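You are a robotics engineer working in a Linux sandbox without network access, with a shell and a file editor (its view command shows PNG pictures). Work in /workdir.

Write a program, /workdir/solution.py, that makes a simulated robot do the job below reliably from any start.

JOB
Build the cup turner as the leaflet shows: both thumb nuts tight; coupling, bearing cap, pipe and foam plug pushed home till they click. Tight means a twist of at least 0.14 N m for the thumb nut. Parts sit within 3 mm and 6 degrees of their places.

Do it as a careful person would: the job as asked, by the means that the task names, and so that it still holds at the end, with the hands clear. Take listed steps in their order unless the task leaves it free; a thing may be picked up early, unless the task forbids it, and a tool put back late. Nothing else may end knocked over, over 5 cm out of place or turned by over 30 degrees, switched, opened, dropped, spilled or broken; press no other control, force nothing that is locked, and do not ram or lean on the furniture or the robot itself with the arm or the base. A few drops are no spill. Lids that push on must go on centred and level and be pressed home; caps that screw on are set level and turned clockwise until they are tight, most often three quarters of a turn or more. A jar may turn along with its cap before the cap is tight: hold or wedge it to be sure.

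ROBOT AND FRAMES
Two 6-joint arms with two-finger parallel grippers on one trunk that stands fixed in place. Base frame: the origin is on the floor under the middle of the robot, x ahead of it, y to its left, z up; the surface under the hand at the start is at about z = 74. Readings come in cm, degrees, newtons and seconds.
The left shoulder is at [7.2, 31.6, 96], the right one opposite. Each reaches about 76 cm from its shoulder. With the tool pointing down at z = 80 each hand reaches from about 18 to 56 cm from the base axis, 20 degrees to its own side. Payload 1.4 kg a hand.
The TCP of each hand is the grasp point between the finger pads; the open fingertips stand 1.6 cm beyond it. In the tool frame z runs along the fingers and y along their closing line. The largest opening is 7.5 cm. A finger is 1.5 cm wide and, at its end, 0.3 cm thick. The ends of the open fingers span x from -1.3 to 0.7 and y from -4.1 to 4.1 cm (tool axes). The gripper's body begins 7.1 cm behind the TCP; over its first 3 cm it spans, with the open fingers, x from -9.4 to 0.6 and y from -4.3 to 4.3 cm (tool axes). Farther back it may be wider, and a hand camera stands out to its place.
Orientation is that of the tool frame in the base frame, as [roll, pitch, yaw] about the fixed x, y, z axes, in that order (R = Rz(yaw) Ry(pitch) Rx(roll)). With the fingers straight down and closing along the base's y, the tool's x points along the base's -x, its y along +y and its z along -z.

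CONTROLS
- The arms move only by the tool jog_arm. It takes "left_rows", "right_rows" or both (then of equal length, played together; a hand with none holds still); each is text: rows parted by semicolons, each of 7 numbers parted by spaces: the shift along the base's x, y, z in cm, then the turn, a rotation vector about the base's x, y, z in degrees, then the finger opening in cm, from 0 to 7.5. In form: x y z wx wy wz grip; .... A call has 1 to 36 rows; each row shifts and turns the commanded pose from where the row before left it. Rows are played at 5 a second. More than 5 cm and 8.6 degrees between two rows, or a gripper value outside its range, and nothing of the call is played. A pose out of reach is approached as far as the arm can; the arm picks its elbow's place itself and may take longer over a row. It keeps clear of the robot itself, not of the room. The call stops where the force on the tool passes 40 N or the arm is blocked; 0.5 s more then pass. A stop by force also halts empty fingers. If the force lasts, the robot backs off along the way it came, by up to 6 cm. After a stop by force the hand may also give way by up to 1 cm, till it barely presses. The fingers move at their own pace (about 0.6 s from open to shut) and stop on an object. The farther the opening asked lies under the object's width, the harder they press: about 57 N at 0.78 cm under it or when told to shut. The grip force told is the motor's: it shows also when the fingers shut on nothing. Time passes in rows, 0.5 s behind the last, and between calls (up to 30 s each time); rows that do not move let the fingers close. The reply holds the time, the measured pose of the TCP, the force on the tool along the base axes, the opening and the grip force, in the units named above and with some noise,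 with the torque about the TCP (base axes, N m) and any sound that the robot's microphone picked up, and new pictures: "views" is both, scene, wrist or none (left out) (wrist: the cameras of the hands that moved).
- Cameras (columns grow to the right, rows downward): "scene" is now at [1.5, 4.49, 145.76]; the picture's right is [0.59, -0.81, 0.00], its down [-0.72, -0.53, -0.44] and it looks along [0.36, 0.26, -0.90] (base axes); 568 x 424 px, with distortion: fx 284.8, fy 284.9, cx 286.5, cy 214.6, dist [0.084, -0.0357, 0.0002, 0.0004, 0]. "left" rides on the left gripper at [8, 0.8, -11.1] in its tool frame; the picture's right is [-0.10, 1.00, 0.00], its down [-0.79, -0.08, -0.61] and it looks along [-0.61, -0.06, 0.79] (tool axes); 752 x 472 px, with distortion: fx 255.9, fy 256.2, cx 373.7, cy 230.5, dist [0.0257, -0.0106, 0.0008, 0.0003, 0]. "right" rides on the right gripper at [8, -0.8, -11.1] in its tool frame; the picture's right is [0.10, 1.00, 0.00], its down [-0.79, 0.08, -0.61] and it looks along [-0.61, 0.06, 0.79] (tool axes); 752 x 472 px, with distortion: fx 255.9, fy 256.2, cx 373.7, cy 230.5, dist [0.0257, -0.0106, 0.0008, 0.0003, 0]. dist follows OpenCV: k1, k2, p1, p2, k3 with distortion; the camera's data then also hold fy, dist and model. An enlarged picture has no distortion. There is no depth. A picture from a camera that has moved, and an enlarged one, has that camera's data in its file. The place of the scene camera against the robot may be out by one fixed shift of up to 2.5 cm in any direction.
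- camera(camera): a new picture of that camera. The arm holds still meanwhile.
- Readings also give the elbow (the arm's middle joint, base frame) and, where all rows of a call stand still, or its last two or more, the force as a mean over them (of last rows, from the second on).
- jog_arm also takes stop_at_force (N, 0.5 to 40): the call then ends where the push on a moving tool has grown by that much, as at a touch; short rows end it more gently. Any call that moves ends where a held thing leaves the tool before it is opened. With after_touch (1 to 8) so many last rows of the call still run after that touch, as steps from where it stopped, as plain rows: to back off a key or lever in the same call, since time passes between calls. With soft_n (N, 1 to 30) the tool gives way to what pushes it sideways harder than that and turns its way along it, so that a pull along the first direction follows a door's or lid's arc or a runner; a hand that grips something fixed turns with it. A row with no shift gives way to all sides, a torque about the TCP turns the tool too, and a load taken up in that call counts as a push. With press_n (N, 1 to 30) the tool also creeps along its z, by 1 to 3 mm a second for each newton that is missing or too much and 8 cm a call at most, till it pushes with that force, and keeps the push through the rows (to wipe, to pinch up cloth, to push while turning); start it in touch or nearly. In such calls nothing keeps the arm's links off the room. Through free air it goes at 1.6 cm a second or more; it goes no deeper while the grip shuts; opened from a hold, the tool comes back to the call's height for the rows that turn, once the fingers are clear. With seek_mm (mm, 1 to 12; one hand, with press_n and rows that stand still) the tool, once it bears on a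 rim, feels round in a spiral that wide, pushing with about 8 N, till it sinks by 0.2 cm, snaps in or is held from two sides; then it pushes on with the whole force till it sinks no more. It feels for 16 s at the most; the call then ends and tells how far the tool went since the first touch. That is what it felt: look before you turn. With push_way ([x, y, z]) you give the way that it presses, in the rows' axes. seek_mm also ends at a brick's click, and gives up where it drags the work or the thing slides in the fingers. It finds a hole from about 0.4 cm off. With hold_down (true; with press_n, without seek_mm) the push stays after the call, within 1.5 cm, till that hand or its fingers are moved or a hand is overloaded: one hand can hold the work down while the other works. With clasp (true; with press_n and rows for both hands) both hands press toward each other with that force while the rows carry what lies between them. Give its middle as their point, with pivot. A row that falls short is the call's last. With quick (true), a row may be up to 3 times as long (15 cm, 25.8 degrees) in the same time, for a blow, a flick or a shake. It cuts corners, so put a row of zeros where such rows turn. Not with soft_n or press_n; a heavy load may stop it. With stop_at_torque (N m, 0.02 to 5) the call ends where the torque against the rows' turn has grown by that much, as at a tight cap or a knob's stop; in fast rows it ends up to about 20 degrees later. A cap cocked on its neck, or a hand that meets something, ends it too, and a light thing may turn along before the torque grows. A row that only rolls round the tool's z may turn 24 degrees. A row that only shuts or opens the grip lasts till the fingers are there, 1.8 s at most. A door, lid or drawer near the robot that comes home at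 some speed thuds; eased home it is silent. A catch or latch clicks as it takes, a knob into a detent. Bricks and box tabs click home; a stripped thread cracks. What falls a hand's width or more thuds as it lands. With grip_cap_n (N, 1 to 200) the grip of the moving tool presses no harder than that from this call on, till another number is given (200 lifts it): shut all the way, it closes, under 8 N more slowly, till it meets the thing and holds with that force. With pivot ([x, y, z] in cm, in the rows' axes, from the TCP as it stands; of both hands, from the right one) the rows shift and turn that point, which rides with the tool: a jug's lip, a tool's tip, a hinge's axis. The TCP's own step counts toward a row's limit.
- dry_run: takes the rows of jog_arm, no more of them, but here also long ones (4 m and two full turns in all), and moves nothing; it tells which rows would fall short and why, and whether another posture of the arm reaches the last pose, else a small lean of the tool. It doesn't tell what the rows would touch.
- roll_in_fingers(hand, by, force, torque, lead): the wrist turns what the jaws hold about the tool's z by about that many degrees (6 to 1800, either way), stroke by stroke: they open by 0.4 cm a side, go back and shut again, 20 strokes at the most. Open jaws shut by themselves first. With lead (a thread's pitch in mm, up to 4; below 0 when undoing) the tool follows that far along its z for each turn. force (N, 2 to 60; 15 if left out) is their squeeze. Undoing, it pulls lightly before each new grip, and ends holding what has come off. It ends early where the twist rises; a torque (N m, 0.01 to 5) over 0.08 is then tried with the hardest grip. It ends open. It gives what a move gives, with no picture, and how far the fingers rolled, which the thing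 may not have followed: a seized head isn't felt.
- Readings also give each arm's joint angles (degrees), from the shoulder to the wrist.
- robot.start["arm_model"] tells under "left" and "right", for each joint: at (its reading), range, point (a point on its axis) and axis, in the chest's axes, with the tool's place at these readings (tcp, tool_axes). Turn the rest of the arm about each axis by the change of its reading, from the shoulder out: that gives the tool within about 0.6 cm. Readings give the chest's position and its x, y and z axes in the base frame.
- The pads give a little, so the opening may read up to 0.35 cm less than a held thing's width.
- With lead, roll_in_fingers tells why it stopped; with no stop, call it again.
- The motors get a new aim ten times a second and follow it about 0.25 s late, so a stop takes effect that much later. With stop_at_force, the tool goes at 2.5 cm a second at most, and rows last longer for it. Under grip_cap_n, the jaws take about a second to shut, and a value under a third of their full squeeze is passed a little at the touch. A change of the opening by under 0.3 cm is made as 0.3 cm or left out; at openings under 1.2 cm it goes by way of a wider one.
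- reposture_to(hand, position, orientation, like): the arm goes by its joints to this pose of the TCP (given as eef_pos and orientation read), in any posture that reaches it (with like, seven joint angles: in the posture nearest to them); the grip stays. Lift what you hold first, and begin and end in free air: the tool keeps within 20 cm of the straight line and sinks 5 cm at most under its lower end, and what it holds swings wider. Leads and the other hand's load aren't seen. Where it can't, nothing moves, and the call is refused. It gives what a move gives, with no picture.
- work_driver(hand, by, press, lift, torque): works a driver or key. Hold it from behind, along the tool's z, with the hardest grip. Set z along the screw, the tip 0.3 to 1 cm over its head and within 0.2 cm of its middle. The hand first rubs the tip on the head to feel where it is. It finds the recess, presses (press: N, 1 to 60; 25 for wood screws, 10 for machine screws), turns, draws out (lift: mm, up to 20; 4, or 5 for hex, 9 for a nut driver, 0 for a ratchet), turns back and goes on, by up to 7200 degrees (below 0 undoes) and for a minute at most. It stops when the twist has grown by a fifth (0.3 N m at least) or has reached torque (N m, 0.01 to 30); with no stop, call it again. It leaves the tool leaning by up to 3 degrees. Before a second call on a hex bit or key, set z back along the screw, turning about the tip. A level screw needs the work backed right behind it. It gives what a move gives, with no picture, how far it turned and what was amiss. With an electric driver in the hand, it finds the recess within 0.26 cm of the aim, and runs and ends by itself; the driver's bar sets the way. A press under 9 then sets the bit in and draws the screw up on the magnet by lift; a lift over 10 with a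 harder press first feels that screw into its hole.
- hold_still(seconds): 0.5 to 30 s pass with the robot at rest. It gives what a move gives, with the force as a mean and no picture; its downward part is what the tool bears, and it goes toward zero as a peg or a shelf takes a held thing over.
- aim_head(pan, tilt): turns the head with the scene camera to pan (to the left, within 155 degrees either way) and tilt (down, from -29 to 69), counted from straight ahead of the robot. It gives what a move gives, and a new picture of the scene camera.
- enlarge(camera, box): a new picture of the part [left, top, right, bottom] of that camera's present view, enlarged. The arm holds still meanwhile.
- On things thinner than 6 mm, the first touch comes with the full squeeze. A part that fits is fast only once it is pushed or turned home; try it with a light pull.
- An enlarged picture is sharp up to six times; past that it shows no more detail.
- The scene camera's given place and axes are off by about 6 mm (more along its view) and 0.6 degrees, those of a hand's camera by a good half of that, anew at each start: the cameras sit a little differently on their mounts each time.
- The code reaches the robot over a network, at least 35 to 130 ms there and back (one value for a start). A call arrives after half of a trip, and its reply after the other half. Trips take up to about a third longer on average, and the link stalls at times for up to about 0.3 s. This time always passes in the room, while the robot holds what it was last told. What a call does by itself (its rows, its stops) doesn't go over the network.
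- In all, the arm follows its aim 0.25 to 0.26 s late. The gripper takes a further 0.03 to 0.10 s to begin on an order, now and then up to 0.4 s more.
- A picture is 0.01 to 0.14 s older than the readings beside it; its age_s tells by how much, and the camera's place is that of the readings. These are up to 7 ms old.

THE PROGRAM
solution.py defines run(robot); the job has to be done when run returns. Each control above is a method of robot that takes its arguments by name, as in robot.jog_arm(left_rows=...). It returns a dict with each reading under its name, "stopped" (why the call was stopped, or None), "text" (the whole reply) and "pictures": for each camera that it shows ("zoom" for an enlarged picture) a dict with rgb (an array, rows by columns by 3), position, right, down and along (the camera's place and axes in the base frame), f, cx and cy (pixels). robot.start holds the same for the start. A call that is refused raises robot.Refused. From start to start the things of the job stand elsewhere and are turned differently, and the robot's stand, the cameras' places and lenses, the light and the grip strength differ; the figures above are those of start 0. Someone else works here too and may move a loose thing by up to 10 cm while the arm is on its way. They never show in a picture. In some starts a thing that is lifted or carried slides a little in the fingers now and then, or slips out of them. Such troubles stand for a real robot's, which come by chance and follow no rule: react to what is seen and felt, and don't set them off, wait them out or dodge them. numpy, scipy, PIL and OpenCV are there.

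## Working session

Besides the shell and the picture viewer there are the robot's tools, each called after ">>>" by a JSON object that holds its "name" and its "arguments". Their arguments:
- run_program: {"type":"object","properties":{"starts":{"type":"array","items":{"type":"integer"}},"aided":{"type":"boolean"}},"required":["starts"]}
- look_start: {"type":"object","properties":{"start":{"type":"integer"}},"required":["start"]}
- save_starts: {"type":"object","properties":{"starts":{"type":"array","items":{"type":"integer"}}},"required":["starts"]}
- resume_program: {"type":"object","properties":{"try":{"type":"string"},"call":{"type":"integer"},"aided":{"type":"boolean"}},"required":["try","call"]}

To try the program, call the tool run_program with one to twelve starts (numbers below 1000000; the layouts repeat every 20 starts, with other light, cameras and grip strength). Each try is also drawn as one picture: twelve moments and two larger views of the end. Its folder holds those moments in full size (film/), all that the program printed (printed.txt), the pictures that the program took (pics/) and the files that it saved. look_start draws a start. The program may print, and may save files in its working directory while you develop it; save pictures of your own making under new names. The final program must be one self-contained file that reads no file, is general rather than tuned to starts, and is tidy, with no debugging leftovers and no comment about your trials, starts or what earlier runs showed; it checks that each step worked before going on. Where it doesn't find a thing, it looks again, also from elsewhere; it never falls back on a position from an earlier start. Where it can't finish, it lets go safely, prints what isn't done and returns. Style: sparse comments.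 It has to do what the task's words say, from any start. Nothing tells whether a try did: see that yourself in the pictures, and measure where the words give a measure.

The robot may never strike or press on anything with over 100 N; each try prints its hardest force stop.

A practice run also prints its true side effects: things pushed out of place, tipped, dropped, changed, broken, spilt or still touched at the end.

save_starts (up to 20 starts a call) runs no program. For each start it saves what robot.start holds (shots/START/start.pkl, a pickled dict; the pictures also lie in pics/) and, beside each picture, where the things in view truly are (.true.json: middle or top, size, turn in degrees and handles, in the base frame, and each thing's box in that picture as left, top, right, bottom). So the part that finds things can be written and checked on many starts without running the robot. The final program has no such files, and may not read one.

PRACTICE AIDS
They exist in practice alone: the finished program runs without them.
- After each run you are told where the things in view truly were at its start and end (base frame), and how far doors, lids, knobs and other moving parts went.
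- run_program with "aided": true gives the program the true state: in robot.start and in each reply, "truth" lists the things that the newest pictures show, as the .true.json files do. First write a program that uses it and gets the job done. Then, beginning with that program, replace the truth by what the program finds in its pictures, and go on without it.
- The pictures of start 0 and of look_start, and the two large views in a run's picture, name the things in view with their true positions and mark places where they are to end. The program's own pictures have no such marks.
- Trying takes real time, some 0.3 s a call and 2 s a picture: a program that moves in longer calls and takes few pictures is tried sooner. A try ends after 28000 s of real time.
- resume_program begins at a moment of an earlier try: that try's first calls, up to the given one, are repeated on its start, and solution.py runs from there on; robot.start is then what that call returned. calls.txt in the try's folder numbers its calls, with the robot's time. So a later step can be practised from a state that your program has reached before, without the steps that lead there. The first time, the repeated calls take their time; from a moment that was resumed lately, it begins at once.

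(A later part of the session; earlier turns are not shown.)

```bash
cd /workdir && cat src/b_mesh.py src/d_vision.py
```

```text
# ---------------------------------------------------------------- meshes

def triangles(face):
    """Ear clipping of a flat polygon."""
    normal = np.cross(face, np.roll(face, -1, 0)).sum(0)
    left, out = list(range(len(face))), []
    while len(left) > 3:
        for k in range(len(left)):
            ear = face[[left[k - 2], left[k - 1], left[k]]]
            sides = np.roll(ear, -1, 0) - ear
            others = face[[i for i in left if i not in (left[k - 2], left[k - 1], left[k])]]
            inside = (np.cross(sides, others[:, None] - ear) @ normal > -1e-9).all(1)
            if np.cross(sides[0], sides[1]) @ normal > -1e-9 and not inside.any():
                break
        out.append(ear)
        left.pop(k - 1)
    return out + [face[left]]


def prism(outline, z0, z1, T=SAME):
    """Faces of a counter-clockwise outline drawn out along z."""
    low, high = (apply(T, [(*p, z) for p in outline]) for z in (z0, z1))
    walls = [np.array([low[i - 1], low[i], high[i], high[i - 1]]) for i in range(len(low))]
    return [low[::-1], high] + walls


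def box(xs, ys, zs):
    return prism([(xs[0], ys[0]), (xs[1], ys[0]), (xs[1], ys[1]), (xs[0], ys[1])], *zs)


def lathe(profile, T=SAME, n=40):
    """Faces of a profile of (radius, z), listed with the solid on its left, turned about z."""
    a = (np.arange(n) + 0.5) * 2 * np.pi / n
    rings = [apply(T, np.c_[r * np.cos(a), r * np.sin(a), np.full(n, z)]) for r, z in profile]
    faces = []
    for (r0, _), (r1, _), p, q in zip(profile, profile[1:], rings, rings[1:]):
        for i in range(n):
            corners = [p[i - 1], p[i], q[i], q[i - 1]]
            faces.append(np.array(corners[1:] if r0 == 0 else corners[:3] if r1 == 0 else corners))
    return faces


def pocket(xs, ys, top, depth):
    """Walls and floor of a rectangular hollow."""
    faces = box(xs, ys, (top - depth, top))
    return [f[::-1] for f in faces[:1] + faces[2:]]


def plate(xs, ys, zs, hollows):
    """Faces of a box with hollows (xs, ys, depth) in its top."""
    faces = box(xs, ys, zs)
    del faces[1]
    gx = sorted({*xs, *(v for h in hollows for v in h[0])})
    gy = sorted({*ys, *(v for h in hollows for v in h[1])})
    for cx, cy in itertools.product(zip(gx, gx[1:]), zip(gy, gy[1:])):
        if not any(h[0][0] < np.mean(cx) < h[0][1] and h[1][0] < np.mean(cy) < h[1][1] for h in hollows):
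            faces.append(box(cx, cy, zs)[1])
    for hx, hy, depth in hollows:
        faces += pocket(hx, hy, zs[1], depth)
    return faces


class Mesh:
    """Triangles that hide things, and the edges that a camera may see."""

    def __init__(self, *solids, rings=()):
        tris, edges = [], []
        for faces in solids:
            sides = {}
            for face in faces:
                normal = unit(np.cross(face, np.roll(face, -1, 0)).sum(0))
                tris += triangles(face)
                for p, q in zip(face, np.roll(face, -1, 0)):
                    key = frozenset((tuple(p.round(6)), tuple(q.round(6))))
                    sides.setdefault(key, [p, q]).append(normal)
            for side in sides.values():
                if len(side) == 3:
                    side += self.neighbours(faces, *side)
                if len(side) > 3 and side[2] @ side[3] < 0.998:
                    edges.append(side[:4])
        for centre, axis, radius in rings:
            a = np.arange(21) * np.pi / 10
            points = centre + radius * np.c_[np.cos(a), np.sin(a), 0 * a] @ between(Z, axis).T
            edges += [[p, q, axis, 0 * axis] for p, q in zip(points, points[1:])]
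        self.tris = np.array(tris)
        self.p, self.q, self.n1, self.n2 = np.array(edges).transpose(1, 0, 2)
        self.crease = (self.n1 * self.n2).sum(1) < 0.87
        self.corners = np.unique(self.tris.reshape(-1, 3).round(4), axis=0)
        self.middle = (self.corners.min(0) + self.corners.max(0)) / 2
        self.radius = norm(self.corners - self.middle, axis=1).max()

    @staticmethod
    def neighbours(faces, p, q, own):
        """Normal of the face that meets the edge p-q along a shorter stretch of it."""
        for face in faces:
            t = (face - p) @ unit(q - p)
            on = (norm(face - p - np.outer(t, unit(q - p)), axis=1) < 1e-6) & (t > -1e-6) & (t < norm(q - p) + 1e-6)
            normal = unit(np.cross(face, np.roll(face, -1, 0)).sum(0))
            if on.sum() > 1 and abs(normal @ own) < 0.99:
                return [normal]
        return []

    def surface(self, spacing):
        """Points spread over the faces, and more densely along the edges."""
        a, b, c = self.tris.transpose(1, 0, 2)
        area = norm(np.cross(b - a, c - a), axis=1) / 2
        rng = np.random.default_rng(0)
        k = rng.choice(len(area), int(area.sum() / spacing ** 2) + 1, p=area / area.sum())
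        faces = np.einsum('ij,ijk->ik', rng.dirichlet([1, 1, 1], len(k)), self.tris[k])
        edges = [np.linspace(p, q, int(2 * norm(q - p) / spacing) + 2)
                 for p, q in zip(self.p[self.crease], self.q[self.crease])]
        points = np.concatenate([self.corners] + edges + [faces])
        return points[np.unique(np.floor(points * 3 / spacing), axis=0, return_index=True)[1]]


Block = namedtuple('Block', 'T half round')


def block(xs, ys, zs):
    bounds = np.array([xs, ys, zs], float)
    return Block(pose(bounds.mean(1)), np.ptp(bounds, axis=1) / 2, False)


def rod(radius, z0, z1, T=SAME):
    return Block(T @ pose((0, 0, (z0 + z1) / 2)), np.array([radius, radius, (z1 - z0) / 2]), True)


def carried(blocks, T):
    return [Block(T @ b.T, b.half, b.round) for b in blocks]


class Solids:
    """Boxes and cylinders to keep clear of."""

    def __init__(self, blocks):
        self.back = inv(np.array([b.T for b in blocks]))
        self.half = np.array([b.half for b in blocks])
        self.round = np.array([b.round for b in blocks])

    def distances(self, points, which=slice(None)):
        back, half = self.back[which], self.half[which][:, None]
        local = np.abs(points @ back[:, :3, :3].transpose(0, 2, 1) + back[:, None, :3, 3])
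        rods = self.round[which]
        local[rods, :, 0] = np.hypot(local[rods, :, 0], local[rods, :, 1])
        local[rods, :, 1] = 0
        out = local - half
        return norm(np.maximum(out, 0), axis=2) + np.minimum(out.max(2), 0)

    def clearance(self, balls, enough=3.0):
        """Least distance to the balls, given as rows of centre and radius."""
        centres, radii = balls[:, :3], balls[:, 3]
        middle = centres.mean(0)
        near = self.distances(middle[None])[:, 0] < (norm(centres - middle, axis=1) + radii).max() + enough
        return min(enough, (self.distances(centres, near) - radii).min()) if near.any() else enough


def balls(points, radius):
    return np.c_[points, np.full(len(points), radius)]


def moved(T, rows):
    return np.c_[apply(T, rows[:, :3]), rows[:, 3]]


# ---------------------------------------------------------------- pictures

class Node:
    """A pose, relative to a parent, that pictures may correct."""

    def __init__(self, parent=None, local=SAME):
        self.parent, self.local, self.slot = parent, local, None

    @property
    def T(self):
        return self.local if self.parent is None else self.parent.T @ self.local

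    def estimate(self):
        return self.local

    def correct(self, estimate, step):
        self.local = nudged(estimate, step)

    def twists(self):
        """The shift at the origin and the turn that each of the node's unknowns causes."""
        R = np.eye(3) if self.parent is None else self.parent.T[:3, :3]
        return np.block([[R, skew(self.T[:3, 3]) @ R * RAD], [np.zeros((3, 3)), R]])


Item = namedtuple('Item', 'mesh node offset', defaults=[SAME])


def camera_pose(data):
    return pose(data['position'], Rotation.from_matrix(np.c_[data['right'], data['down'], data['along']]).as_matrix())


class Picture:
    def __init__(self, data, node):
        self.node, self.rgb = node, np.ascontiguousarray(data['rgb'])
        self.size = np.array(self.rgb.shape[1::-1])
        self.f = np.array([data['f'], data.get('fy', data['f'])])
        self.centre = np.array([data['cx'], data['cy']]) - 0.5
        self.dist = np.asarray(data.get('dist', np.zeros(5)))
        self.tone = cv2.GaussianBlur(np.sqrt(self.rgb.astype(np.float32) + 12) * 20, (0, 0), 0.7)
        rough = cv2.Laplacian(self.tone, cv2.CV_32F)
        self.grain = max(0.35, 0.69 * float(np.median(norm(rough[::3, ::3], axis=2))))

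    def light(self):
        return np.log(np.maximum(cv2.GaussianBlur(self.rgb.astype(np.float32), (0, 0), 0.8) - self.node.black, 0) + 25)

    def balance(self):
        """Takes the camera's black level and colour cast from this wide picture."""
        self.node.black = 0.8 * np.percentile(self.rgb[::3, ::3], 1, axis=(0, 1)).astype(np.float32)
        light = self.light[::3, ::3].reshape(-1, 3)
        light = light[light.mean(1) > np.percentile(light.mean(1), 60)]
        self.node.cast = np.median(light - light.mean(1, keepdims=True), 0)

    def pixels(self, local):
        """Pixels of points given in the camera's frame."""
        u = local[..., :2] / np.maximum(local[..., 2:], 0.1)
        if self.dist.any():
            k1, k2, p1, p2 = self.dist[:4]
            x, y = u[..., :1], u[..., 1:]
            r2 = np.minimum(x * x + y * y, 3)
            u = u * (1 + k1 * r2 + k2 * r2 * r2) + np.concatenate(
                [2 * p1 * x * y + p2 * (r2 + 2 * x * x), p1 * (r2 + 2 * y * y) + 2 * p2 * x * y], -1)
        return u * self.f + self.centre

    def project(self, points):
        return self.pixels(apply(inv(self.node.T), points))

    def on_level(self, pixel, z):
        u = (np.asarray(pixel) - self.centre) / self.f
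        for _ in range(4):
            u = u + (pixel - self.pixels(np.r_[u, 1])) / self.f
        ray, eye = self.node.T[:3, :3] @ np.r_[u, 1], self.node.T[:3, 3]
        return eye + ray * (z - eye[2]) / ray[2]

    def inside(self, pixels, border=0):
        return ((pixels >= border) & (pixels <= self.size - 1 - border)).all(-1)

    def edge_maps(self, shrink):
        """The picture's edges, sorted into eight directions and a little widened."""
        tone = cv2.resize(self.tone, None, fx=1 / shrink, fy=1 / shrink, interpolation=cv2.INTER_AREA)
        gx, gy = (cv2.Sobel(tone, cv2.CV_32F, *d) / 8 for d in ((1, 0), (0, 1)))
        xx, xy, yy = (gx * gx).sum(2), (gx * gy).sum(2), (gy * gy).sum(2)
        size, way = np.sqrt(xx + yy), 0.5 * np.arctan2(2 * xy, xx - yy)
        trust = edge_trust(np.maximum(size - cv2.GaussianBlur(size, (0, 0), 1.6), 0) / self.grain)
        maps = []
        for k in range(8):
            m = cv2.dilate((trust * np.cos(way - k * np.pi / 8) ** 12).astype(np.float32), np.ones((3, 3), np.uint8))
            m = cv2.GaussianBlur(m, (0, 0), 0.9)
            maps.append(m - 0.7 * cv2.blur(m, (21, 21)))
        return maps


def edge_trust(strength):
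    return strength ** 2 / (strength ** 2 + 1) * (0.6 + 0.4 * strength / (strength + 6))


def shift_scores(maps, pixels, layers, reach):
    """Mean value of the maps under the pixels, for every shift of up to reach."""
    h, w = maps[0].shape
    total = np.zeros((2 * reach + 1,) * 2, np.float32)
    for (x, y), k in zip(np.round(pixels).astype(int).tolist(), layers):
        x0, x1, y0, y1 = max(x - reach, 0), min(x + reach + 1, w), max(y - reach, 0), min(y + reach + 1, h)
        if x0 < x1 and y0 < y1:
            total[y0 - y + reach:y1 - y + reach, x0 - x + reach:x1 - x + reach] += maps[k][y0:y1, x0:x1]
    return total / max(len(pixels), 1)


def peak(scores):
    row, column = np.unravel_index(scores.argmax(), scores.shape)
    return scores[row, column], np.array([column, row]) - len(scores) // 2


def hidden(eye, items, points):
    """Which points, given in the frame of the camera at eye, lie behind the items."""
    rays, back, behind = unit(points).astype(np.float32), inv(eye), np.zeros(len(points), bool)
    for item in items:
        T = back @ item.node.T @ item.offset
        near = np.flatnonzero(~behind & (norm(np.cross(rays, apply(T, item.mesh.middle)), axis=1) < item.mesh.radius))
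        if not len(near):
            continue
        a, b, c = apply(T, item.mesh.tris).transpose(1, 0, 2)
        normal = np.cross(b - a, c - a)
        height = (normal * a).sum(1)
        a, b, c, normal, height = (v[height < 0] for v in (a, b, c, normal, height))
        hit = True
        for side in (np.cross(a, b), np.cross(b, c), np.cross(c, a)):
            hit = hit & (rays[near] @ unit(side).T.astype(np.float32) < -2e-6)
        i, j = np.nonzero(hit)
        reach = height[j] / np.minimum((rays[near[i]] * normal[j]).sum(1), -1e-12)
        behind[near[i[reach < norm(points[near[i]], axis=1) - 0.08]]] = True
    return behind


class Track:
    """The points on one item's visible edges in one picture, and the picture's edges near them."""

    def __init__(self, pic, item, others, spacing=6.0, clip=True):
        self.pic, self.item, self.spacing = pic, item, spacing
        mesh, T = item.mesh, inv(pic.node.T) @ item.node.T @ item.offset
        view = unit(inv(T)[:3, 3] - (mesh.p + mesh.q) / 2)
        f1, f2 = (mesh.n1 * view).sum(1), (mesh.n2 * view).sum(1)
        p, q = apply(T, mesh.p), apply(T, mesh.q)
        shown = np.flatnonzero(((f1 * f2 < 0) | mesh.crease & (np.maximum(f1, f2) > 0.02))
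                               & (np.maximum(p, q)[:, 2] > 2))
        length = np.minimum(norm(pic.pixels(q[shown]) - pic.pixels(p[shown]), axis=1), 2000)
        ends = np.cumsum(length)
        at = np.arange(spacing / 2, ends[-1] if len(ends) else 0, spacing)
        k = np.searchsorted(ends, at)
        way = (mesh.q - mesh.p)[shown[k]]
        local = mesh.q[shown[k]] - ((ends[k] - at) / length[k])[:, None] * way
        points = apply(T, local)
        keep = pic.inside(pic.pixels(points), 4 if clip else -9999) & (norm(points[:, :2], axis=1) < 1.7 * points[:, 2] - 1)
        keep[keep] = ~hidden(pic.node.T, [item] + [o for o in others if o is not item], points[keep])
        self.local, self.way, self.count = local[keep], unit(way[keep]), int(keep.sum())
        self.locate()

    def locate(self):
        T = self.item.node.T @ self.item.offset
        self.points = apply(T, self.local)
        self.pixels = self.pic.project(self.points)
        along = unit(self.pic.project(self.points + 0.02 * self.way @ T[:3, :3].T) - self.pixels)
        self.normal = along[:, ::-1] * (1, -1)
        self.scale = self.pic.f[0] / apply(inv(self.pic.node.T), self.points)[:, 2]

    def layers(self):
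        return (np.round(np.arctan2(self.normal[:, 1], self.normal[:, 0]) * 8 / np.pi).astype(int) % 8).tolist()

    def scan(self, reach):
        """Finds the strongest few picture edges along each point's normal."""
        self.origin, self.across = self.pixels, self.normal
        steps = np.arange(-int(reach) - 3, int(reach) + 3.1, 0.5)
        along = self.normal[:, ::-1] * (-1, 1)
        profile = 0
        for t in (-3, -1.5, 0, 1.5, 3):
            grid = ((self.pixels + t * along)[:, None] + steps[:, None] * self.normal[:, None]).astype(np.float32)
            profile += cv2.remap(self.pic.tone, grid, None, cv2.INTER_LINEAR, borderMode=cv2.BORDER_REPLICATE) / 5
        slope = norm(gaussian_filter1d(profile, 1.3, axis=1, order=1, mode='nearest'), axis=2) * 2
        ridge = slope - gaussian_filter1d(slope, 6, axis=1, mode='nearest')
        a, b, c = slope[:, :-2], slope[:, 1:-1], slope[:, 2:]
        strength = np.where((b > a) & (b >= c), np.maximum(ridge[:, 1:-1], 0), 0)
        place = steps[1:-1] + 0.25 * (a - c) / np.minimum(a - 2 * b + c, -1e-6)
        best = np.argsort(-strength, axis=1)[:, :5]
        self.offsets = np.take_along_axis(place, best, 1)
        self.trust = edge_trust(np.take_along_axis(strength, best, 1) / self.pic.grain)

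    def match(self, width):
        """Distance to the matching picture edge, and a weight for it."""
        miss = self.offsets - ((self.pixels - self.origin) * self.across).sum(1)[:, None]
        odds = self.trust * np.exp(-0.5 * (miss / np.maximum(width, 0.022 * self.scale)[:, None]) ** 2)
        return (odds ** 2 * miss).sum(1) / ((odds ** 2).sum(1) + 1e-12), odds.max(1)

    def slopes(self):
        """How the pixels move as the item shifts and turns about the middle of the points."""
        ahead = self.pic.project(self.points[:, None] + 0.001 * np.eye(3))
        shift = (ahead - self.pixels[:, None]).transpose(0, 2, 1) / 0.001
        return np.concatenate([shift, np.cross((self.points - self.points.mean(0))[:, None], shift) * RAD], 2)

    def evidence(self, width):
        """Normal equations of that shift and turn; one picture is trusted only so far."""
        miss, weight = self.match(width)
        w = np.sqrt(weight) / (2 * np.hypot(0.3 + 0.25 * width, 0.008 * self.scale))
        J = np.einsum('ijk,ij->ik', self.slopes(), self.across) * w[:, None]
        sight = self.points.mean(0) - self.pic.node.T[:3, 3]
        floor = np.diag(spread(0.012, 0.1) ** 2)
        floor[:3, :3] += np.outer(sight, sight) * 0.002 ** 2
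        soften = inv(np.eye(6) + J.T @ J @ floor)
        return soften @ J.T @ J, soften @ J.T @ (miss * w)


def agreement(tracks, node=None):
    """How well the points found picture edges, from 0 to about 0.9, and how many points there are."""
    odds = np.concatenate([np.zeros(0)] + [t.match(1.1)[1] for t in tracks if node in (None, t.item.node)])
    return (float(odds.mean()) if len(odds) else 0.0), len(odds)


# ---------------------------------------------------------------- what is known

class Belief:
    """The joint covariance of all nodes, and its update by pictures."""

    def __init__(self):
        self.nodes, self.P = [], np.zeros((0, 0))
        self.random = np.random.default_rng(1)

    def reset(self, node, sigma):
        if node.slot is None:
            node.slot = np.arange(len(sigma)) + len(self.P)
            self.nodes.append(node)
            self.P = np.pad(self.P, (0, len(sigma)))
        self.P[node.slot], self.P[:, node.slot] = 0, 0
        self.loosen(node, sigma)

    def loosen(self, node, sigma):
        self.P[node.slot, node.slot] += np.square(sigma)

    def fade(self, slots, keep, sigma):
        self.P[slots] *= keep
        self.P[:, slots] *= keep
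        self.P[slots, slots] += (1 - keep ** 2) * np.square(sigma)

    def recast(self, node, J):
        """Makes the node's unknowns these sums of the former unknowns."""
        self.P[node.slot] = J @ self.P
        self.P[:, node.slot] = self.P @ J.T

    def measure(self, J, miss, sigma):
        before = self.state()
        gain = self.P @ J.T @ inv(J @ self.P @ J.T + np.diag(np.square(sigma)))
        self.restore(before, gain @ miss)
        self.P -= gain @ J @ self.P
        self.P = (self.P + self.P.T) / 2

    def state(self):
        return [n.estimate() for n in self.nodes], self.P.copy()

    def restore(self, state, step=None):
        step = np.zeros(len(self.P)) if step is None else step
        for node, estimate in zip(self.nodes, state[0]):
            node.correct(estimate, step[node.slot])
        self.P = state[1].copy()

    def slopes(self, node, other, point):
        """How the unknowns shift a point of node, and turn node, against the other node."""
        J = np.zeros((6, len(self.P)))
        for link, sign in ((node, 1), (other, -1)):
            while link is not None:
                if link.slot is not None:
                    J[:, link.slot] += sign * link.twists()
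                link = link.parent
        J[:3] -= skew(point) @ J[3:] * RAD
        return J

    def track_slopes(self, track):
        return self.slopes(track.item.node, track.pic.node, track.points.mean(0))

    def blur(self, track):
        """How far off the track may be, in pixels."""
        J, S = self.track_slopes(track), track.slopes()
        return float(np.sqrt(((S @ (J @ self.P @ J.T)) * S).sum((1, 2)).mean()))

    def fit(self, pic, items, others, reach, step=None):
        """Draws the items' edges onto those of the picture; returns the tracks."""
        before, size, caps = self.state(), len(self.P), {}
        step = np.zeros(size) if step is None else step
        self.restore(before, step)
        while True:
            tracks = [t for t in (Track(pic, item, others) for item in items) if t.count > 2]
            for t in tracks:
                t.cap = caps.setdefault(id(t.item), 1 + 1.5 * self.blur(t))
                t.scan(1.3 * min(reach, 2 * t.cap))
            for share in (0.6, 0.48, 0.38, 0.3):
                H, g = np.zeros((size, size)), np.zeros(size)
                for t in tracks:
                    J, (h, pull) = self.track_slopes(t), t.evidence(min(max(reach * share, 0.9), t.cap))
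                    H += J.T @ h @ J
                    g += J.T @ pull
                narrowed = np.linalg.solve(np.eye(size) + before[1] @ H, before[1])
                step = narrowed @ (g + H @ step)
                self.restore(before, step)
                for t in tracks:
                    t.locate()
            if reach <= 3:
                self.P = (narrowed + narrowed.T) / 2
                return tracks
            reach = max(3, reach * 0.42)

    def leads(self, pic, tracks, tries):
        """Starting points for a fit, from a coarse search over what the covariance allows."""
        J = np.concatenate([t.slopes() @ self.track_slopes(t) for t in tracks])
        pixels, layers = np.concatenate([t.pixels for t in tracks]), sum((t.layers() for t in tracks), [])
        values, vectors = np.linalg.eigh(self.P)
        root = vectors * np.sqrt(np.maximum(values, 0))
        moves = J @ root
        reach = min(2.6 * norm(moves.mean(0), axis=1).max(), 170)
        shrink = int(np.clip(reach / 22, 1, 4))
        maps, found = pic.edge_maps(shrink), []
        for k in range(tries):
            bend = moves @ self.random.normal(size=len(root)) * (k > 0)
            bend -= bend.mean(0)
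            score, shift = peak(shift_scores(maps, (pixels + bend + 0.5) / shrink - 0.5, layers, int(reach / shrink) + 2))
            found.append((score, bend + shift * shrink))
        kept = []
        for _, move in sorted(found, key=lambda f: -f[0]):
            if len(kept) < 3 and all(norm(move - other, axis=1).mean() > 4 * shrink for other in kept):
                kept.append(move)
        A = moves.reshape(-1, len(root)) / shrink / 3
        return [root @ np.linalg.solve(A.T @ A + np.eye(len(root)), A.T @ move.ravel() / shrink / 3) for move in kept]
```

```bash
cd /workdir && cat src/e_arm.py src/f_scene.py src/h_move.py
```

```text
# ---------------------------------------------------------------- the arms

LOW, HIGH = np.array([-148, -88, 2, -88, 2, -118]), np.array([173, 118, 165, 88, 178, 118])
TOOL, BACK_OFF = pose((4.4, 0, 16.64)), pose((0, 0, -4.5))
STIFFNESS = np.array([1.4, 1.4, 1.4, 0.18, 0.18, 0.18])  # N m for each degree that a joint is short of its aim
FRICTION = np.array([0.25, 0.8, 0.4, 0.55, 0.45, 0.35])
SLACK = np.array([0.05, 0.07, 0.09, 0.12, 0.14, 0.2])
WIDEST, TIP = 7.5, 1.52
TRUNK = Solids([block((-20, 16.8), (-43.7, 43.7), (78.4, 86.6)), rod(7, 60, 150)]
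               + [rod(6.6, 80, 107, pose((6, y, 0))) for y in (-30, 30)])
# Cross-sections of a finger: z, x of the back edge, and y of the inner and outer face
FINGER = [(1.28, -0.45, -0.03, 0.24), (0.98, -0.75, -0.02, 0.37), (0.08, -1.77, 0.03, 0.53), (-1.12, -2.81, 0.1, 0.72),
          (-2.32, -3.86, 0.16, 1.19), (-3.92, -5.5, 0.24, 1.85), (-5, -9.2, 0.3, 2.28), (-5.52, -9.2, 0.33, 2.49),
          (-6.3, -9.2, 0.37, 2.47)]


def finger(sign):
    rings = []
    for z, back, inner, outer in FINGER[::-1]:
        front = 0.52 if z > 1 else 0.63 - 0.01 * z
        rings.append(np.array([(back, inner, z), (front, inner, z), (front, outer, z), (back, outer, z)]))
    faces = [rings[0][::-1], rings[-1]]
    faces += [np.array([p[i - 1], p[i], q[i], q[i - 1]]) for p, q in zip(rings, rings[1:]) for i in range(4)]
    return Mesh([(face * (1, sign, 1))[::sign] for face in faces])


class Arm(Node):
    """The true pose of a TCP. Its unknowns are the joints' offsets, their sag, and their slack of the moment."""

    def __init__(self, robot, side, belief):
        super().__init__()
        self.robot, self.side, self.belief = robot, side, belief
        self.sign = s = -1 if side == 'left' else 1
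        self.shoulder = np.array([6, -30 * s, 96])
        self.joints = [(self.shoulder, 2, s, 0), ((2, 0, 0), 1, 1, 0), ((0, 0, 26.4), 1, 1, 0),
                       ((-6, 0, 24.5), 1, 1, 0), ((0, 0, 7.4), 0, s, 90), ((0, 0, 0), 2, s, 0)]
        self.errors = np.r_[np.zeros(6), 0.5, 0.5, 0.3, np.zeros(6)]
        self.q, self.held, self.order = None, None, WIDEST
        belief.reset(self, np.r_[1.6, 1.6, 1.6, 2.5, 2.5, 3.2, 0.6, 0.6, 0.6, SLACK])
        self.read(robot.start)
        self.aim = self.q
        mount = camera_pose({'position': (8, -0.8 * s, -11.1), 'right': (0.098 * s, 0.995, 0),
                             'down': (-0.786, 0.0775 * s, -0.613), 'along': (-0.61, 0.06 * s, 0.79)})
        self.camera = Node(self, mount)
        belief.reset(self.camera, spread(0.32, 0.3))
        self.fingers = {k: finger(k) for k in (1, -1)}
        self.finger_balls = {k: balls(mesh.surface(1.3), 0.0) for k, mesh in self.fingers.items()}
        for rows in self.finger_balls.values():
            rows[:, 3] = np.clip(-0.06 * rows[:, 2], 0, None)
            rows[rows[:, 2] > 1.2, 2] = TIP
        self.body_blocks = [block((-9.5, 0.9), (-4.7, 4.7), (-9.3, -6.3)), rod(3.2, -21, -9, pose((-4.4, 0, 0))),
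                            block((-2, 8), (-1.2, 1.2), (-15.5, -11.5))]
        self.body_blocks += carried([block((-1.6, 1.6), (-1.6, 1.6), (-3, 0))], mount)
        self.body = Mesh(box((-9.5, 0.9), (-4.9, 4.9), (-9.3, -6.35)), box((-7.4, -1.4), (-3, 3), (-21, -9)))
        self.body_balls = np.concatenate([
            balls(Mesh(box((-9.2, 0.6), (-4.4, 4.4), (-9, -6.6))).surface(2.6), 0.8),
            balls([(-4.4, 0, z) for z in (-11, -14, -17)], 4.2), balls(apply(mount, [(0, 0, -1.3)]), 2.9),
            balls([(x, 0, -13.5) for x in (1, 3.5, 6)], 1.8)])
        # Links as (joint, from, to, radius)
        self.links = [(1, (0, 0, 8), (0, 0, 26.4), 5.5), (2, (-4, 0, 0), (-6, 0, 24.5), 4.8),
                      (3, (0, 0, 0), (0, 0, 7.4), 4.5), (3, (0, 0, 7.4), (-6.5, 0, 7.4), 4.2)]

    def frames(self, q):
        T, out = SAME, []
        for k, (offset, axis, sign, zero) in enumerate(self.joints):
            T = T @ shifted(about(axis, sign * (q[..., k] - zero)), offset)
            out.append(T)
        return out

    def forward(self, q):
        return self.frames(q)[-1] @ TOOL

    def inverse(self, T):
        """Joint angles for tool poses; not a number where the pose is too far."""
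        wrist = T @ inv(TOOL)
        x, y, z = np.moveaxis(wrist[..., :3, 3] - self.shoulder, -1, 0)
        swing = np.arctan2(y, x) / RAD
        M = about(2, -swing) @ wrist
        pitch = np.arctan2(M[..., 0, 2], M[..., 2, 2]) % (2 * np.pi)
        u, v, forearm = np.hypot(x, y) - 2 - 7.4 * np.sin(pitch), z - 7.4 * np.cos(pitch), np.hypot(6, 24.5)
        cosine = (u * u + v * v - 26.4 ** 2 - forearm ** 2) / (2 * 26.4 * forearm)
        bend = np.arccos(np.where(np.abs(cosine) < 1, cosine, np.nan))
        upper = (np.arctan2(u, v) - np.arctan2(forearm * np.sin(bend), 26.4 + forearm * np.cos(bend))) / RAD
        elbow = (bend + np.arctan2(6, 24.5)) / RAD
        return np.stack([self.sign * swing, upper, elbow, pitch / RAD - upper - elbow,
                         90 - self.sign * np.arcsin(np.clip(M[..., 1, 2], -1, 1)) / RAD,
                         self.sign * np.arctan2(M[..., 1, 0], M[..., 1, 1]) / RAD], -1)

    def error_slopes(self, q):
        """How the unknowns add to the joint readings; sag goes with each joint's lever."""
        levers = np.sin(np.cumsum(q[..., 1:4], -1) * RAD) * (1.0, 0.9, 0.7)
        S = np.tile(np.c_[np.eye(6), np.zeros((6, 3)), np.eye(6)], q.shape[:-1] + (1, 1))
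        S[..., [1, 2, 3], [6, 7, 8]] = np.cumsum(levers[..., ::-1], -1)[..., ::-1] - (1.5, 0.9, 0.1)
        return S

    def true(self, q):
        return q + self.error_slopes(q) @ self.errors

    def readings_for(self, T):
        true = self.inverse(T)
        return true - self.error_slopes(true - self.errors[:6]) @ self.errors

    def ease(self, T):
        """How far the joints stay from their limits, and the elbow from being straight."""
        q = self.readings_for(T)
        return np.nan_to_num(np.minimum(np.minimum(q - LOW, HIGH - q).min(-1), q[..., 2] - 26), nan=-99)

    def play(self):
        return np.r_[np.zeros(9), 2 * SLACK]

    def estimate(self):
        return self.errors

    def correct(self, estimate, step):
        self.errors = estimate + step
        self.local = self.forward(self.true(self.q))

    def twists(self):
        columns = []
        for T, (_, axis, sign, _) in zip(self.frames(self.true(self.q)), self.joints):
            columns.append(np.r_[np.cross(T[:3, 3], T[:3, axis]) * RAD, T[:3, axis]] * sign)
        return np.array(columns).T @ self.error_slopes(self.q)

    def read(self, reply):
        R = Rotation.from_euler('xyz', reply[self.side + '_orientation'], degrees=True).as_matrix()
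        q = self.inverse(pose(reply[self.side + '_eef_pos'], R))
        if np.isnan(q).any():
            q = np.delete(reply[self.side + '_joint angles'], 2)
        keep = 1 if self.q is None else np.exp(-norm(q - self.q) / 25)
        self.belief.fade(self.slot[9:], keep, SLACK)
        self.q, self.opening = q, reply[self.side + '_gripper_width']
        self.force, self.moment = np.array(reply[self.side + '_ft_force']), np.array(reply[self.side + '_moment'])
        self.correct(self.errors * np.r_[np.ones(9), np.full(6, keep)], 0)

    def finger_items(self):
        return [Item(mesh, self, pose((0, k * self.opening / 2, 0))) for k, mesh in self.fingers.items()]

    def hand_balls(self, opening):
        fingers = [rows + (0, k * opening / 2, 0, 0) for k, rows in self.finger_balls.items()]
        return np.concatenate(fingers + [self.body_balls])

    def link_balls(self, q):
        frames = self.frames(q)
        return np.concatenate([balls(apply(frames[k], np.linspace(a, b, int(norm(np.subtract(a, b)) / 5) + 2)), r)
                               for k, a, b, r in self.links])

    def blocks(self, q=None, opening=None):
        frames = self.frames(self.true(self.q if q is None else q))
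        half, hand = (self.opening if opening is None else opening) / 2, list(self.body_blocks)
        for k in (1, -1):
            for upper, lower in zip(FINGER[:1] + FINGER[2:6], FINGER[2:6] + FINGER[-1:]):
                hand.append(block((lower[1], 0.7), (k * half, k * (half + lower[3])), (lower[0], upper[0])))
        out = carried(hand, frames[-1] @ TOOL)
        for k, a, b, r in self.links:
            way = np.subtract(b, a)
            out.append(rod(r - 0.7, -3, norm(way) + 3, frames[k] @ pose(a, between(Z, way))))
        return out

    def line(self, T, pace=1.0, start=None):
        """Joint readings along a straight move to the pose T, in steps of about pace."""
        start = self.T if start is None else start
        step = gap(start, T)
        n = int(max(norm(step[:3]), norm(step[3:]) / 2.5) / pace) + 1
        return self.readings_for(np.array([nudged(start, step * (k + 1) / n) for k in range(n)]))

    def aims(self, path):
        """Commands for a path of joint readings, each joint led by its friction."""
        last, way, out = self.q, np.zeros(6), []
        for q in path:
            moves = np.abs(q - last) > 0.15
            way = np.where(moves, np.sign(q - last), way)
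            last = np.where(moves, q, last)
            out.append(q + way * FRICTION)
        return out

    def give(self, q, point, force):
        """How far the aims have to lie beyond the joints for a push with that force at that point."""
        torques = [sign * (T[..., :3, axis] * np.cross(point - T[..., :3, 3], force)).sum(-1) / 100
                   for T, (_, axis, sign, _) in zip(self.frames(q), self.joints)]
        return np.stack(torques, -1) / STIFFNESS

    def strides(self, start, aim, length):
        step = gap(self.forward(start), self.forward(aim)) / length
        return int(max(norm(step[:3]) / 4.6, norm(step[3:]) / 8)) + 1

    def rows(self, start, aim, count):
        poses = self.forward(np.linspace(start, aim, count + 1))
        return [' '.join(f'{v:.4f}' for v in (*gap(a, b), min(self.order, WIDEST))) for a, b in zip(poses, poses[1:])]


# ---------------------------------------------------------------- the scene, and looking at it

class Thing(Node):
    def __init__(self, name, shape):
        super().__init__()
        self.name, self.shape, self.item = name, shape, Item(shape.mesh, self)
        self.known = self.fitted = False

    def corners(self):
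        return apply(self.T, self.shape.mesh.corners)

    def play(self):
        """How far it may have given way since it was last seen."""
        if isinstance(self.parent, Arm):
            return np.array([0.3, 0.03, 0.3, 1, 6, 1])
        if self.fitted:
            return np.array([0.08, 0.03, 0.03, 0.3, 2.5, 0.3]) if 'upright' in self.name else spread(0.06, 1)
        return np.array([0.3, 0.3, 0.03, 0.3, 0.3, 12 / self.shape.mesh.radius]) * ('board' not in self.name)


class Scene:
    def __init__(self, robot):
        self.robot, self.belief, self.sounds = robot, Belief(), ''
        self.left, self.right = self.arms = [Arm(robot, side, self.belief) for side in ('left', 'right')]
        self.table = Node(local=pose((35, 20, 74)))
        self.belief.reset(self.table, (0, 0, 0.3, 0.05, 0.05, 0))
        trunk = Node()
        self.belief.reset(trunk, spread(1.2, 0))
        self.head = Node(Node(trunk, camera_pose(robot.start['pictures']['scene'])))
        self.belief.reset(self.head, spread((0.6, 0.6, 0.9), 0.6))
        self.cameras = {'scene': self.head, 'left': self.left.camera, 'right': self.right.camera}
        self.lenses = {name: Picture(robot.start['pictures'][name], node) for name, node in self.cameras.items()}
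        for lens in self.lenses.values():
            lens.balance()
        self.things = {name: Thing(name, shape) for name, shape in make_shapes().items()}
        for thing in self.things.values():
            self.belief.reset(thing, np.zeros(6))
        self.plate = Item(Mesh(box((-10, 16.5), (-43, 43.3), (84, 86))), Node())
        self.limbs = [Mesh(lathe([(0, -3), (r, -3), (r, norm(np.subtract(b, a)) + 3), (0, norm(np.subtract(b, a)) + 3)],
                                 pose(a, between(Z, np.subtract(b, a))), 8)) for _, a, b, r in self.left.links]

    def call(self, name, **arguments):
        reply = getattr(self.robot, name)(**arguments)
        self.sounds += reply.get('heard') or ''
        if 'left_eef_pos' in reply:
            for arm in self.arms:
                arm.read(reply)
        return reply

    def known(self):
        return [thing for thing in self.things.values() if thing.known]

    def supports(self):
        return [thing for thing in self.known() if thing.shape.top]

    def span(self):
        """How far the place of work reaches to the right and to the left."""
        ys = [thing.T[1, 3] for thing in self.supports() if thing.name != 'base']
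        if len(ys) < 2:
            ys = [self.robot.start[arm.side + '_eef_pos'][1] for arm in self.arms]
        return min(ys) - 24, max(ys) + 27

    def put(self, thing, parent, T, sigma):
        """Sets the belief about a thing anew; sigma is in the parent's axes."""
        thing.parent, thing.local, thing.known = parent, inv(parent.T) @ T, True
        self.belief.reset(thing, sigma)

    def attach(self, thing, parent, keep, sigma):
        """Lets a thing ride with another node; keep tells which of its six unknowns carry over."""
        T = thing.T
        J = np.kron(np.eye(2), parent.T[:3, :3].T) @ self.belief.slopes(thing, parent, T[:3, 3])
        self.belief.recast(thing, np.diag(keep) @ J)
        self.belief.loosen(thing, sigma)
        thing.parent, thing.local = parent, inv(parent.T) @ T

    def items(self):
        """All that may be seen or hide something."""
        out = [thing.item for thing in self.known()] + [self.plate]
        for arm in self.arms:
            frames = arm.frames(arm.true(arm.q))
            out += arm.finger_items() + [Item(arm.body, arm)]
            out += [Item(mesh, Node(local=frames[link[0]])) for mesh, link in zip(self.limbs, arm.links)]
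        return out

    def aim_head(self, point):
        way = point - self.head.T[:3, 3]
        tilt = np.clip(angle(way, Z) - 90, -29, 69)
        data = self.call('aim_head', pan=round(heading(point), 1), tilt=round(tilt, 1))['pictures']['scene']
        self.head.parent.local = camera_pose(data)
        self.belief.loosen(self.head, spread(0.02, 0.04))
        return Picture(data, self.head)

    def picture(self, camera, points=None, margin=1.0):
        """A new picture, enlarged so that it just shows the points."""
        lens = self.lenses[camera]
        if points is not None:
            pixels = np.clip(lens.project(points), 0, lens.size)
            border = margin * lens.f[0] / norm(np.mean(points, 0) - lens.node.T[:3, 3])
            half = max(((np.ptp(pixels, axis=0) / 2 + border) / lens.size).max(), 1 / 12) * lens.size
            if half[0] < 0.42 * lens.size[0]:
                middle = np.clip((pixels.min(0) + pixels.max(0)) / 2, half, lens.size - half)
                box_ = [int(round(v)) for v in (*(middle - half), *(middle + half))]
                return Picture(self.call('enlarge', camera=camera, box=box_)['pictures']['zoom'], lens.node)
        return Picture(self.call('camera', camera=camera)['pictures'][camera], lens.node)

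    def register(self, pic):
        """Corrects the belief by a picture; what is not where it should be is sought again a little farther off."""
        before = self.belief.state()
        first = self.match(pic)
        poor = [n for n, (score, count) in first.items() if isinstance(n, Thing) and score < 0.32 and count >= 25]
        if not poor:
            return first
        after, loose = self.belief.state(), set()
        for node in poor + [pic.node.parent]:
            while isinstance(node, (Thing, Arm)):
                loose.add(node)
                node = node.parent
        self.belief.restore(before)
        for node in loose:
            self.belief.loosen(node, node.play())
        second = self.match(pic)
        gains = {n: second.get(n, (0,))[0] - score for n, (score, count) in first.items() if count >= 25}
        if max(gains[n] for n in poor) > 0.12 and sum(gains.values()) > 0.1:
            return second
        self.belief.restore(after)
        return first

    def match(self, pic):
        """Fits what is known to a picture, the surest first; tells how well each node's edges agree."""
        belief, others, scores = self.belief, self.items(), {}
        todo = [i for i in others if isinstance(i.node, Thing)]
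        if pic.node is not self.head and pic.node.parent.opening > 0.8:
            todo += [i for i in others if i.node is pic.node.parent and i.mesh is not i.node.body]
        while todo:
            tracks = [t for t in (Track(pic, item, others) for item in todo) if t.count >= 10]
            if not tracks:
                break
            blurs = np.array([belief.blur(t) for t in tracks])
            limit = 5 if blurs.min() < 5 else 1.7 * blurs.min()
            batch, todo = ([t for t, b in zip(tracks, blurs) if (b <= limit) == near] for near in (True, False))
            items, todo, before = [t.item for t in batch], [t.item for t in todo], belief.state()
            reach = np.clip(2.5 * blurs[blurs <= limit].max(), 3, 12)
            trials = []
            for step in [None] if limit == 5 else belief.leads(pic, batch, int(min(12 + 3 * limit, 120))):
                fitted = belief.fit(pic, items, others, reach, step)
                trials.append((agreement(fitted)[0], step, fitted, {i.node: agreement(fitted, i.node) for i in items},
                               belief.state()))
                belief.restore(before)
            _, step, fitted, found, after = max(trials, key=lambda trial: trial[0])
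            good = [i for i in items if found[i.node][0] > (0.3 if step is None else 0.38)]
            if len(good) == len(items):
                belief.restore(after)
            elif good:
                belief.fit(pic, good, others, reach, step)
            scores.update(found)
        return scores


# ---------------------------------------------------------------- moving

def tremor(moving, still):
    """A fading tremor that frees the joints of their friction."""
    sizes = np.r_[np.full(moving - 1, 1.8), np.linspace(2, 0.8, still), 0]
    return np.outer(sizes * (-1) ** np.arange(len(sizes)), FRICTION * (1, 1, -1, 1, -1, 1))


class Mover(Scene):
    def other(self, arm):
        return self.right if arm is self.left else self.left

    def jog(self, plans, **options):
        """Plays the joint aims of one or both arms; tells why it stopped, if it did."""
        rows = {arm: [] for arm in plans}
        for aims in zip(*plans.values()):
            count = max(arm.strides(arm.aim, aim, 3 if 'quick' in options else 1) for arm, aim in zip(plans, aims))
            for arm, aim in zip(plans, aims):
                rows[arm] += arm.rows(arm.aim, aim, count)
                arm.aim = aim
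        for k in range(0, max(map(len, rows.values())), 36):
            texts = {arm.side + '_rows': ';'.join(rows[arm][k:k + 36]) for arm in plans}
            stopped = self.call('jog_arm', views='none', **texts, **options)['stopped']
            if stopped:
                for arm in plans:
                    arm.aim = arm.q
                return stopped

    def follow(self, arm, path):
        """Moves through free air."""
        if np.isnan(path).any():
            raise Trouble('a pose is out of reach')
        if self.jog({arm: arm.aims(path)}):
            raise Trouble(f'the {arm.side} arm was stopped')
        arm.aim = arm.q + np.clip(arm.aim - arm.q, -1.3 * FRICTION, 1.3 * FRICTION)

    def slide(self, arm, T, pace=1.0):
        self.follow(arm, arm.line(T, pace))

    def shake(self, arm, path, rows=9, **options):
        if np.isnan(path).any():
            raise Trouble('a pose is out of reach')
        if self.jog({arm: np.concatenate([path, [path[-1]] * rows]) + tremor(len(path), rows)}, **options):
            raise Trouble(f'the {arm.side} arm was stopped')

    def settle(self, arm, T, within=0.1, tip=None):
        """Brings the tool, or its point tip, within that distance of its place in free air."""
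        for gain in (0.75, 0.5, 0.4, 0.3):
            miss = gap(arm.T, T)
            lever = 0 * Z if tip is None else tip - arm.T[:3, 3]
            if norm(miss[:3] + np.cross(miss[3:], lever) * RAD) < within and norm(miss[3:]) < 7 * within:
                return
            self.shake(arm, arm.readings_for(T[None]))
            arm.aim = arm.aim + gain * (arm.q - arm.aim)

    def fingers(self, arm, opening, **options):
        arm.order = float(np.clip(opening, 0, WIDEST))
        self.jog({arm: [arm.aim]}, **options)

    def room(self, arm=None, without=(), extra=()):
        """What an arm has to keep clear of."""
        blocks = carried([block((-30, 60), (-100, 100), (-10, 0))], self.table.T)
        for thing in self.known():
            if thing not in without and (arm is None or thing is not arm.held):
                blocks += carried(thing.shape.blocks, thing.T)
        if arm is not None and self.other(arm) not in without:
            blocks += self.other(arm).blocks()
        return Solids(blocks + list(extra))

    def clearance(self, arm, room, q, hand):
        true = arm.true(q)
        return min(room.clearance(moved(arm.forward(true), hand)), room.clearance(arm.link_balls(true)),
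                   TRUNK.clearance(moved(arm.forward(q), hand)) + 0.7)

    def load(self, arm, opening):
        hand = arm.hand_balls(opening)
        return np.concatenate([hand, moved(arm.held.local, arm.held.shape.balls)]) if arm.held else hand

    def route(self, arm, goal, opening):
        """Joint readings that lead to the goal with room to spare."""
        room, hand, random = self.room(arm), self.load(arm, opening), self.belief.random
        ends = [(arm.forward(q)[:3, 3], self.clearance(arm, room, q, hand)) for q in (arm.q, goal)]

        def steps(points, pace):
            legs = []
                n = max(norm((b - a)[:3]) / 4.2, norm((b - a)[3:]) / 7.5) / pace
                legs.append(np.linspace(a, b, int(n) + 2)[1:])
            return np.concatenate(legs)

        def free(points, spare):
            for q in random.permutation(steps(points, 0.5)):
                at = arm.forward(q)[:3, 3]
                need = min([spare] + [c - 0.25 + 0.15 * norm(at - p) for p, c in ends])
                if self.clearance(arm, room, q, hand) < need:
                    return False
            return True

        routes = [[arm.q, goal]]
        for k in range(260):
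            lifts = np.array([[0, -1, -0.3, 0.6, 0, 0]]) * random.uniform(2, 14 + k / 8, (2, 1))
            vias = np.array([arm.q, goal]) + lifts + random.normal(size=(2, 6)) * k / 14
            vias = np.clip(vias, np.maximum(LOW + 2, (-180, -90, 26, -90, 0, -180)), HIGH - 2)
            routes.append([arm.q, *[vias, vias[:1], vias[1:], [vias.mean(0)]][k % 4], goal])
        routes.sort(key=lambda points: len(steps(points, 0.5)))
        for spare in (2.2, 1.0):
            for points in routes:
                if free(points, spare):
                    return steps(points, 0.75 if arm.held else 1.0)
        raise Trouble(f'the {arm.side} arm finds no way')

    def travel(self, arm, T, opening=None):
        goal = arm.readings_for(T) if T.shape == (4, 4) else T
        if np.isnan(goal).any():
            raise Trouble('a pose is out of reach')
        opening = arm.opening if opening is None else opening
        path = self.route(arm, goal, max(opening, arm.opening))
        if not arm.held:
            arm.order = opening
        self.follow(arm, np.concatenate([path, [goal]]))

    def park(self, arm):
        goal = np.array([-88.0, -25, 112, 70, 90, 0])
        if np.abs(arm.q - goal).max() > 4:
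            self.travel(arm, goal)
```

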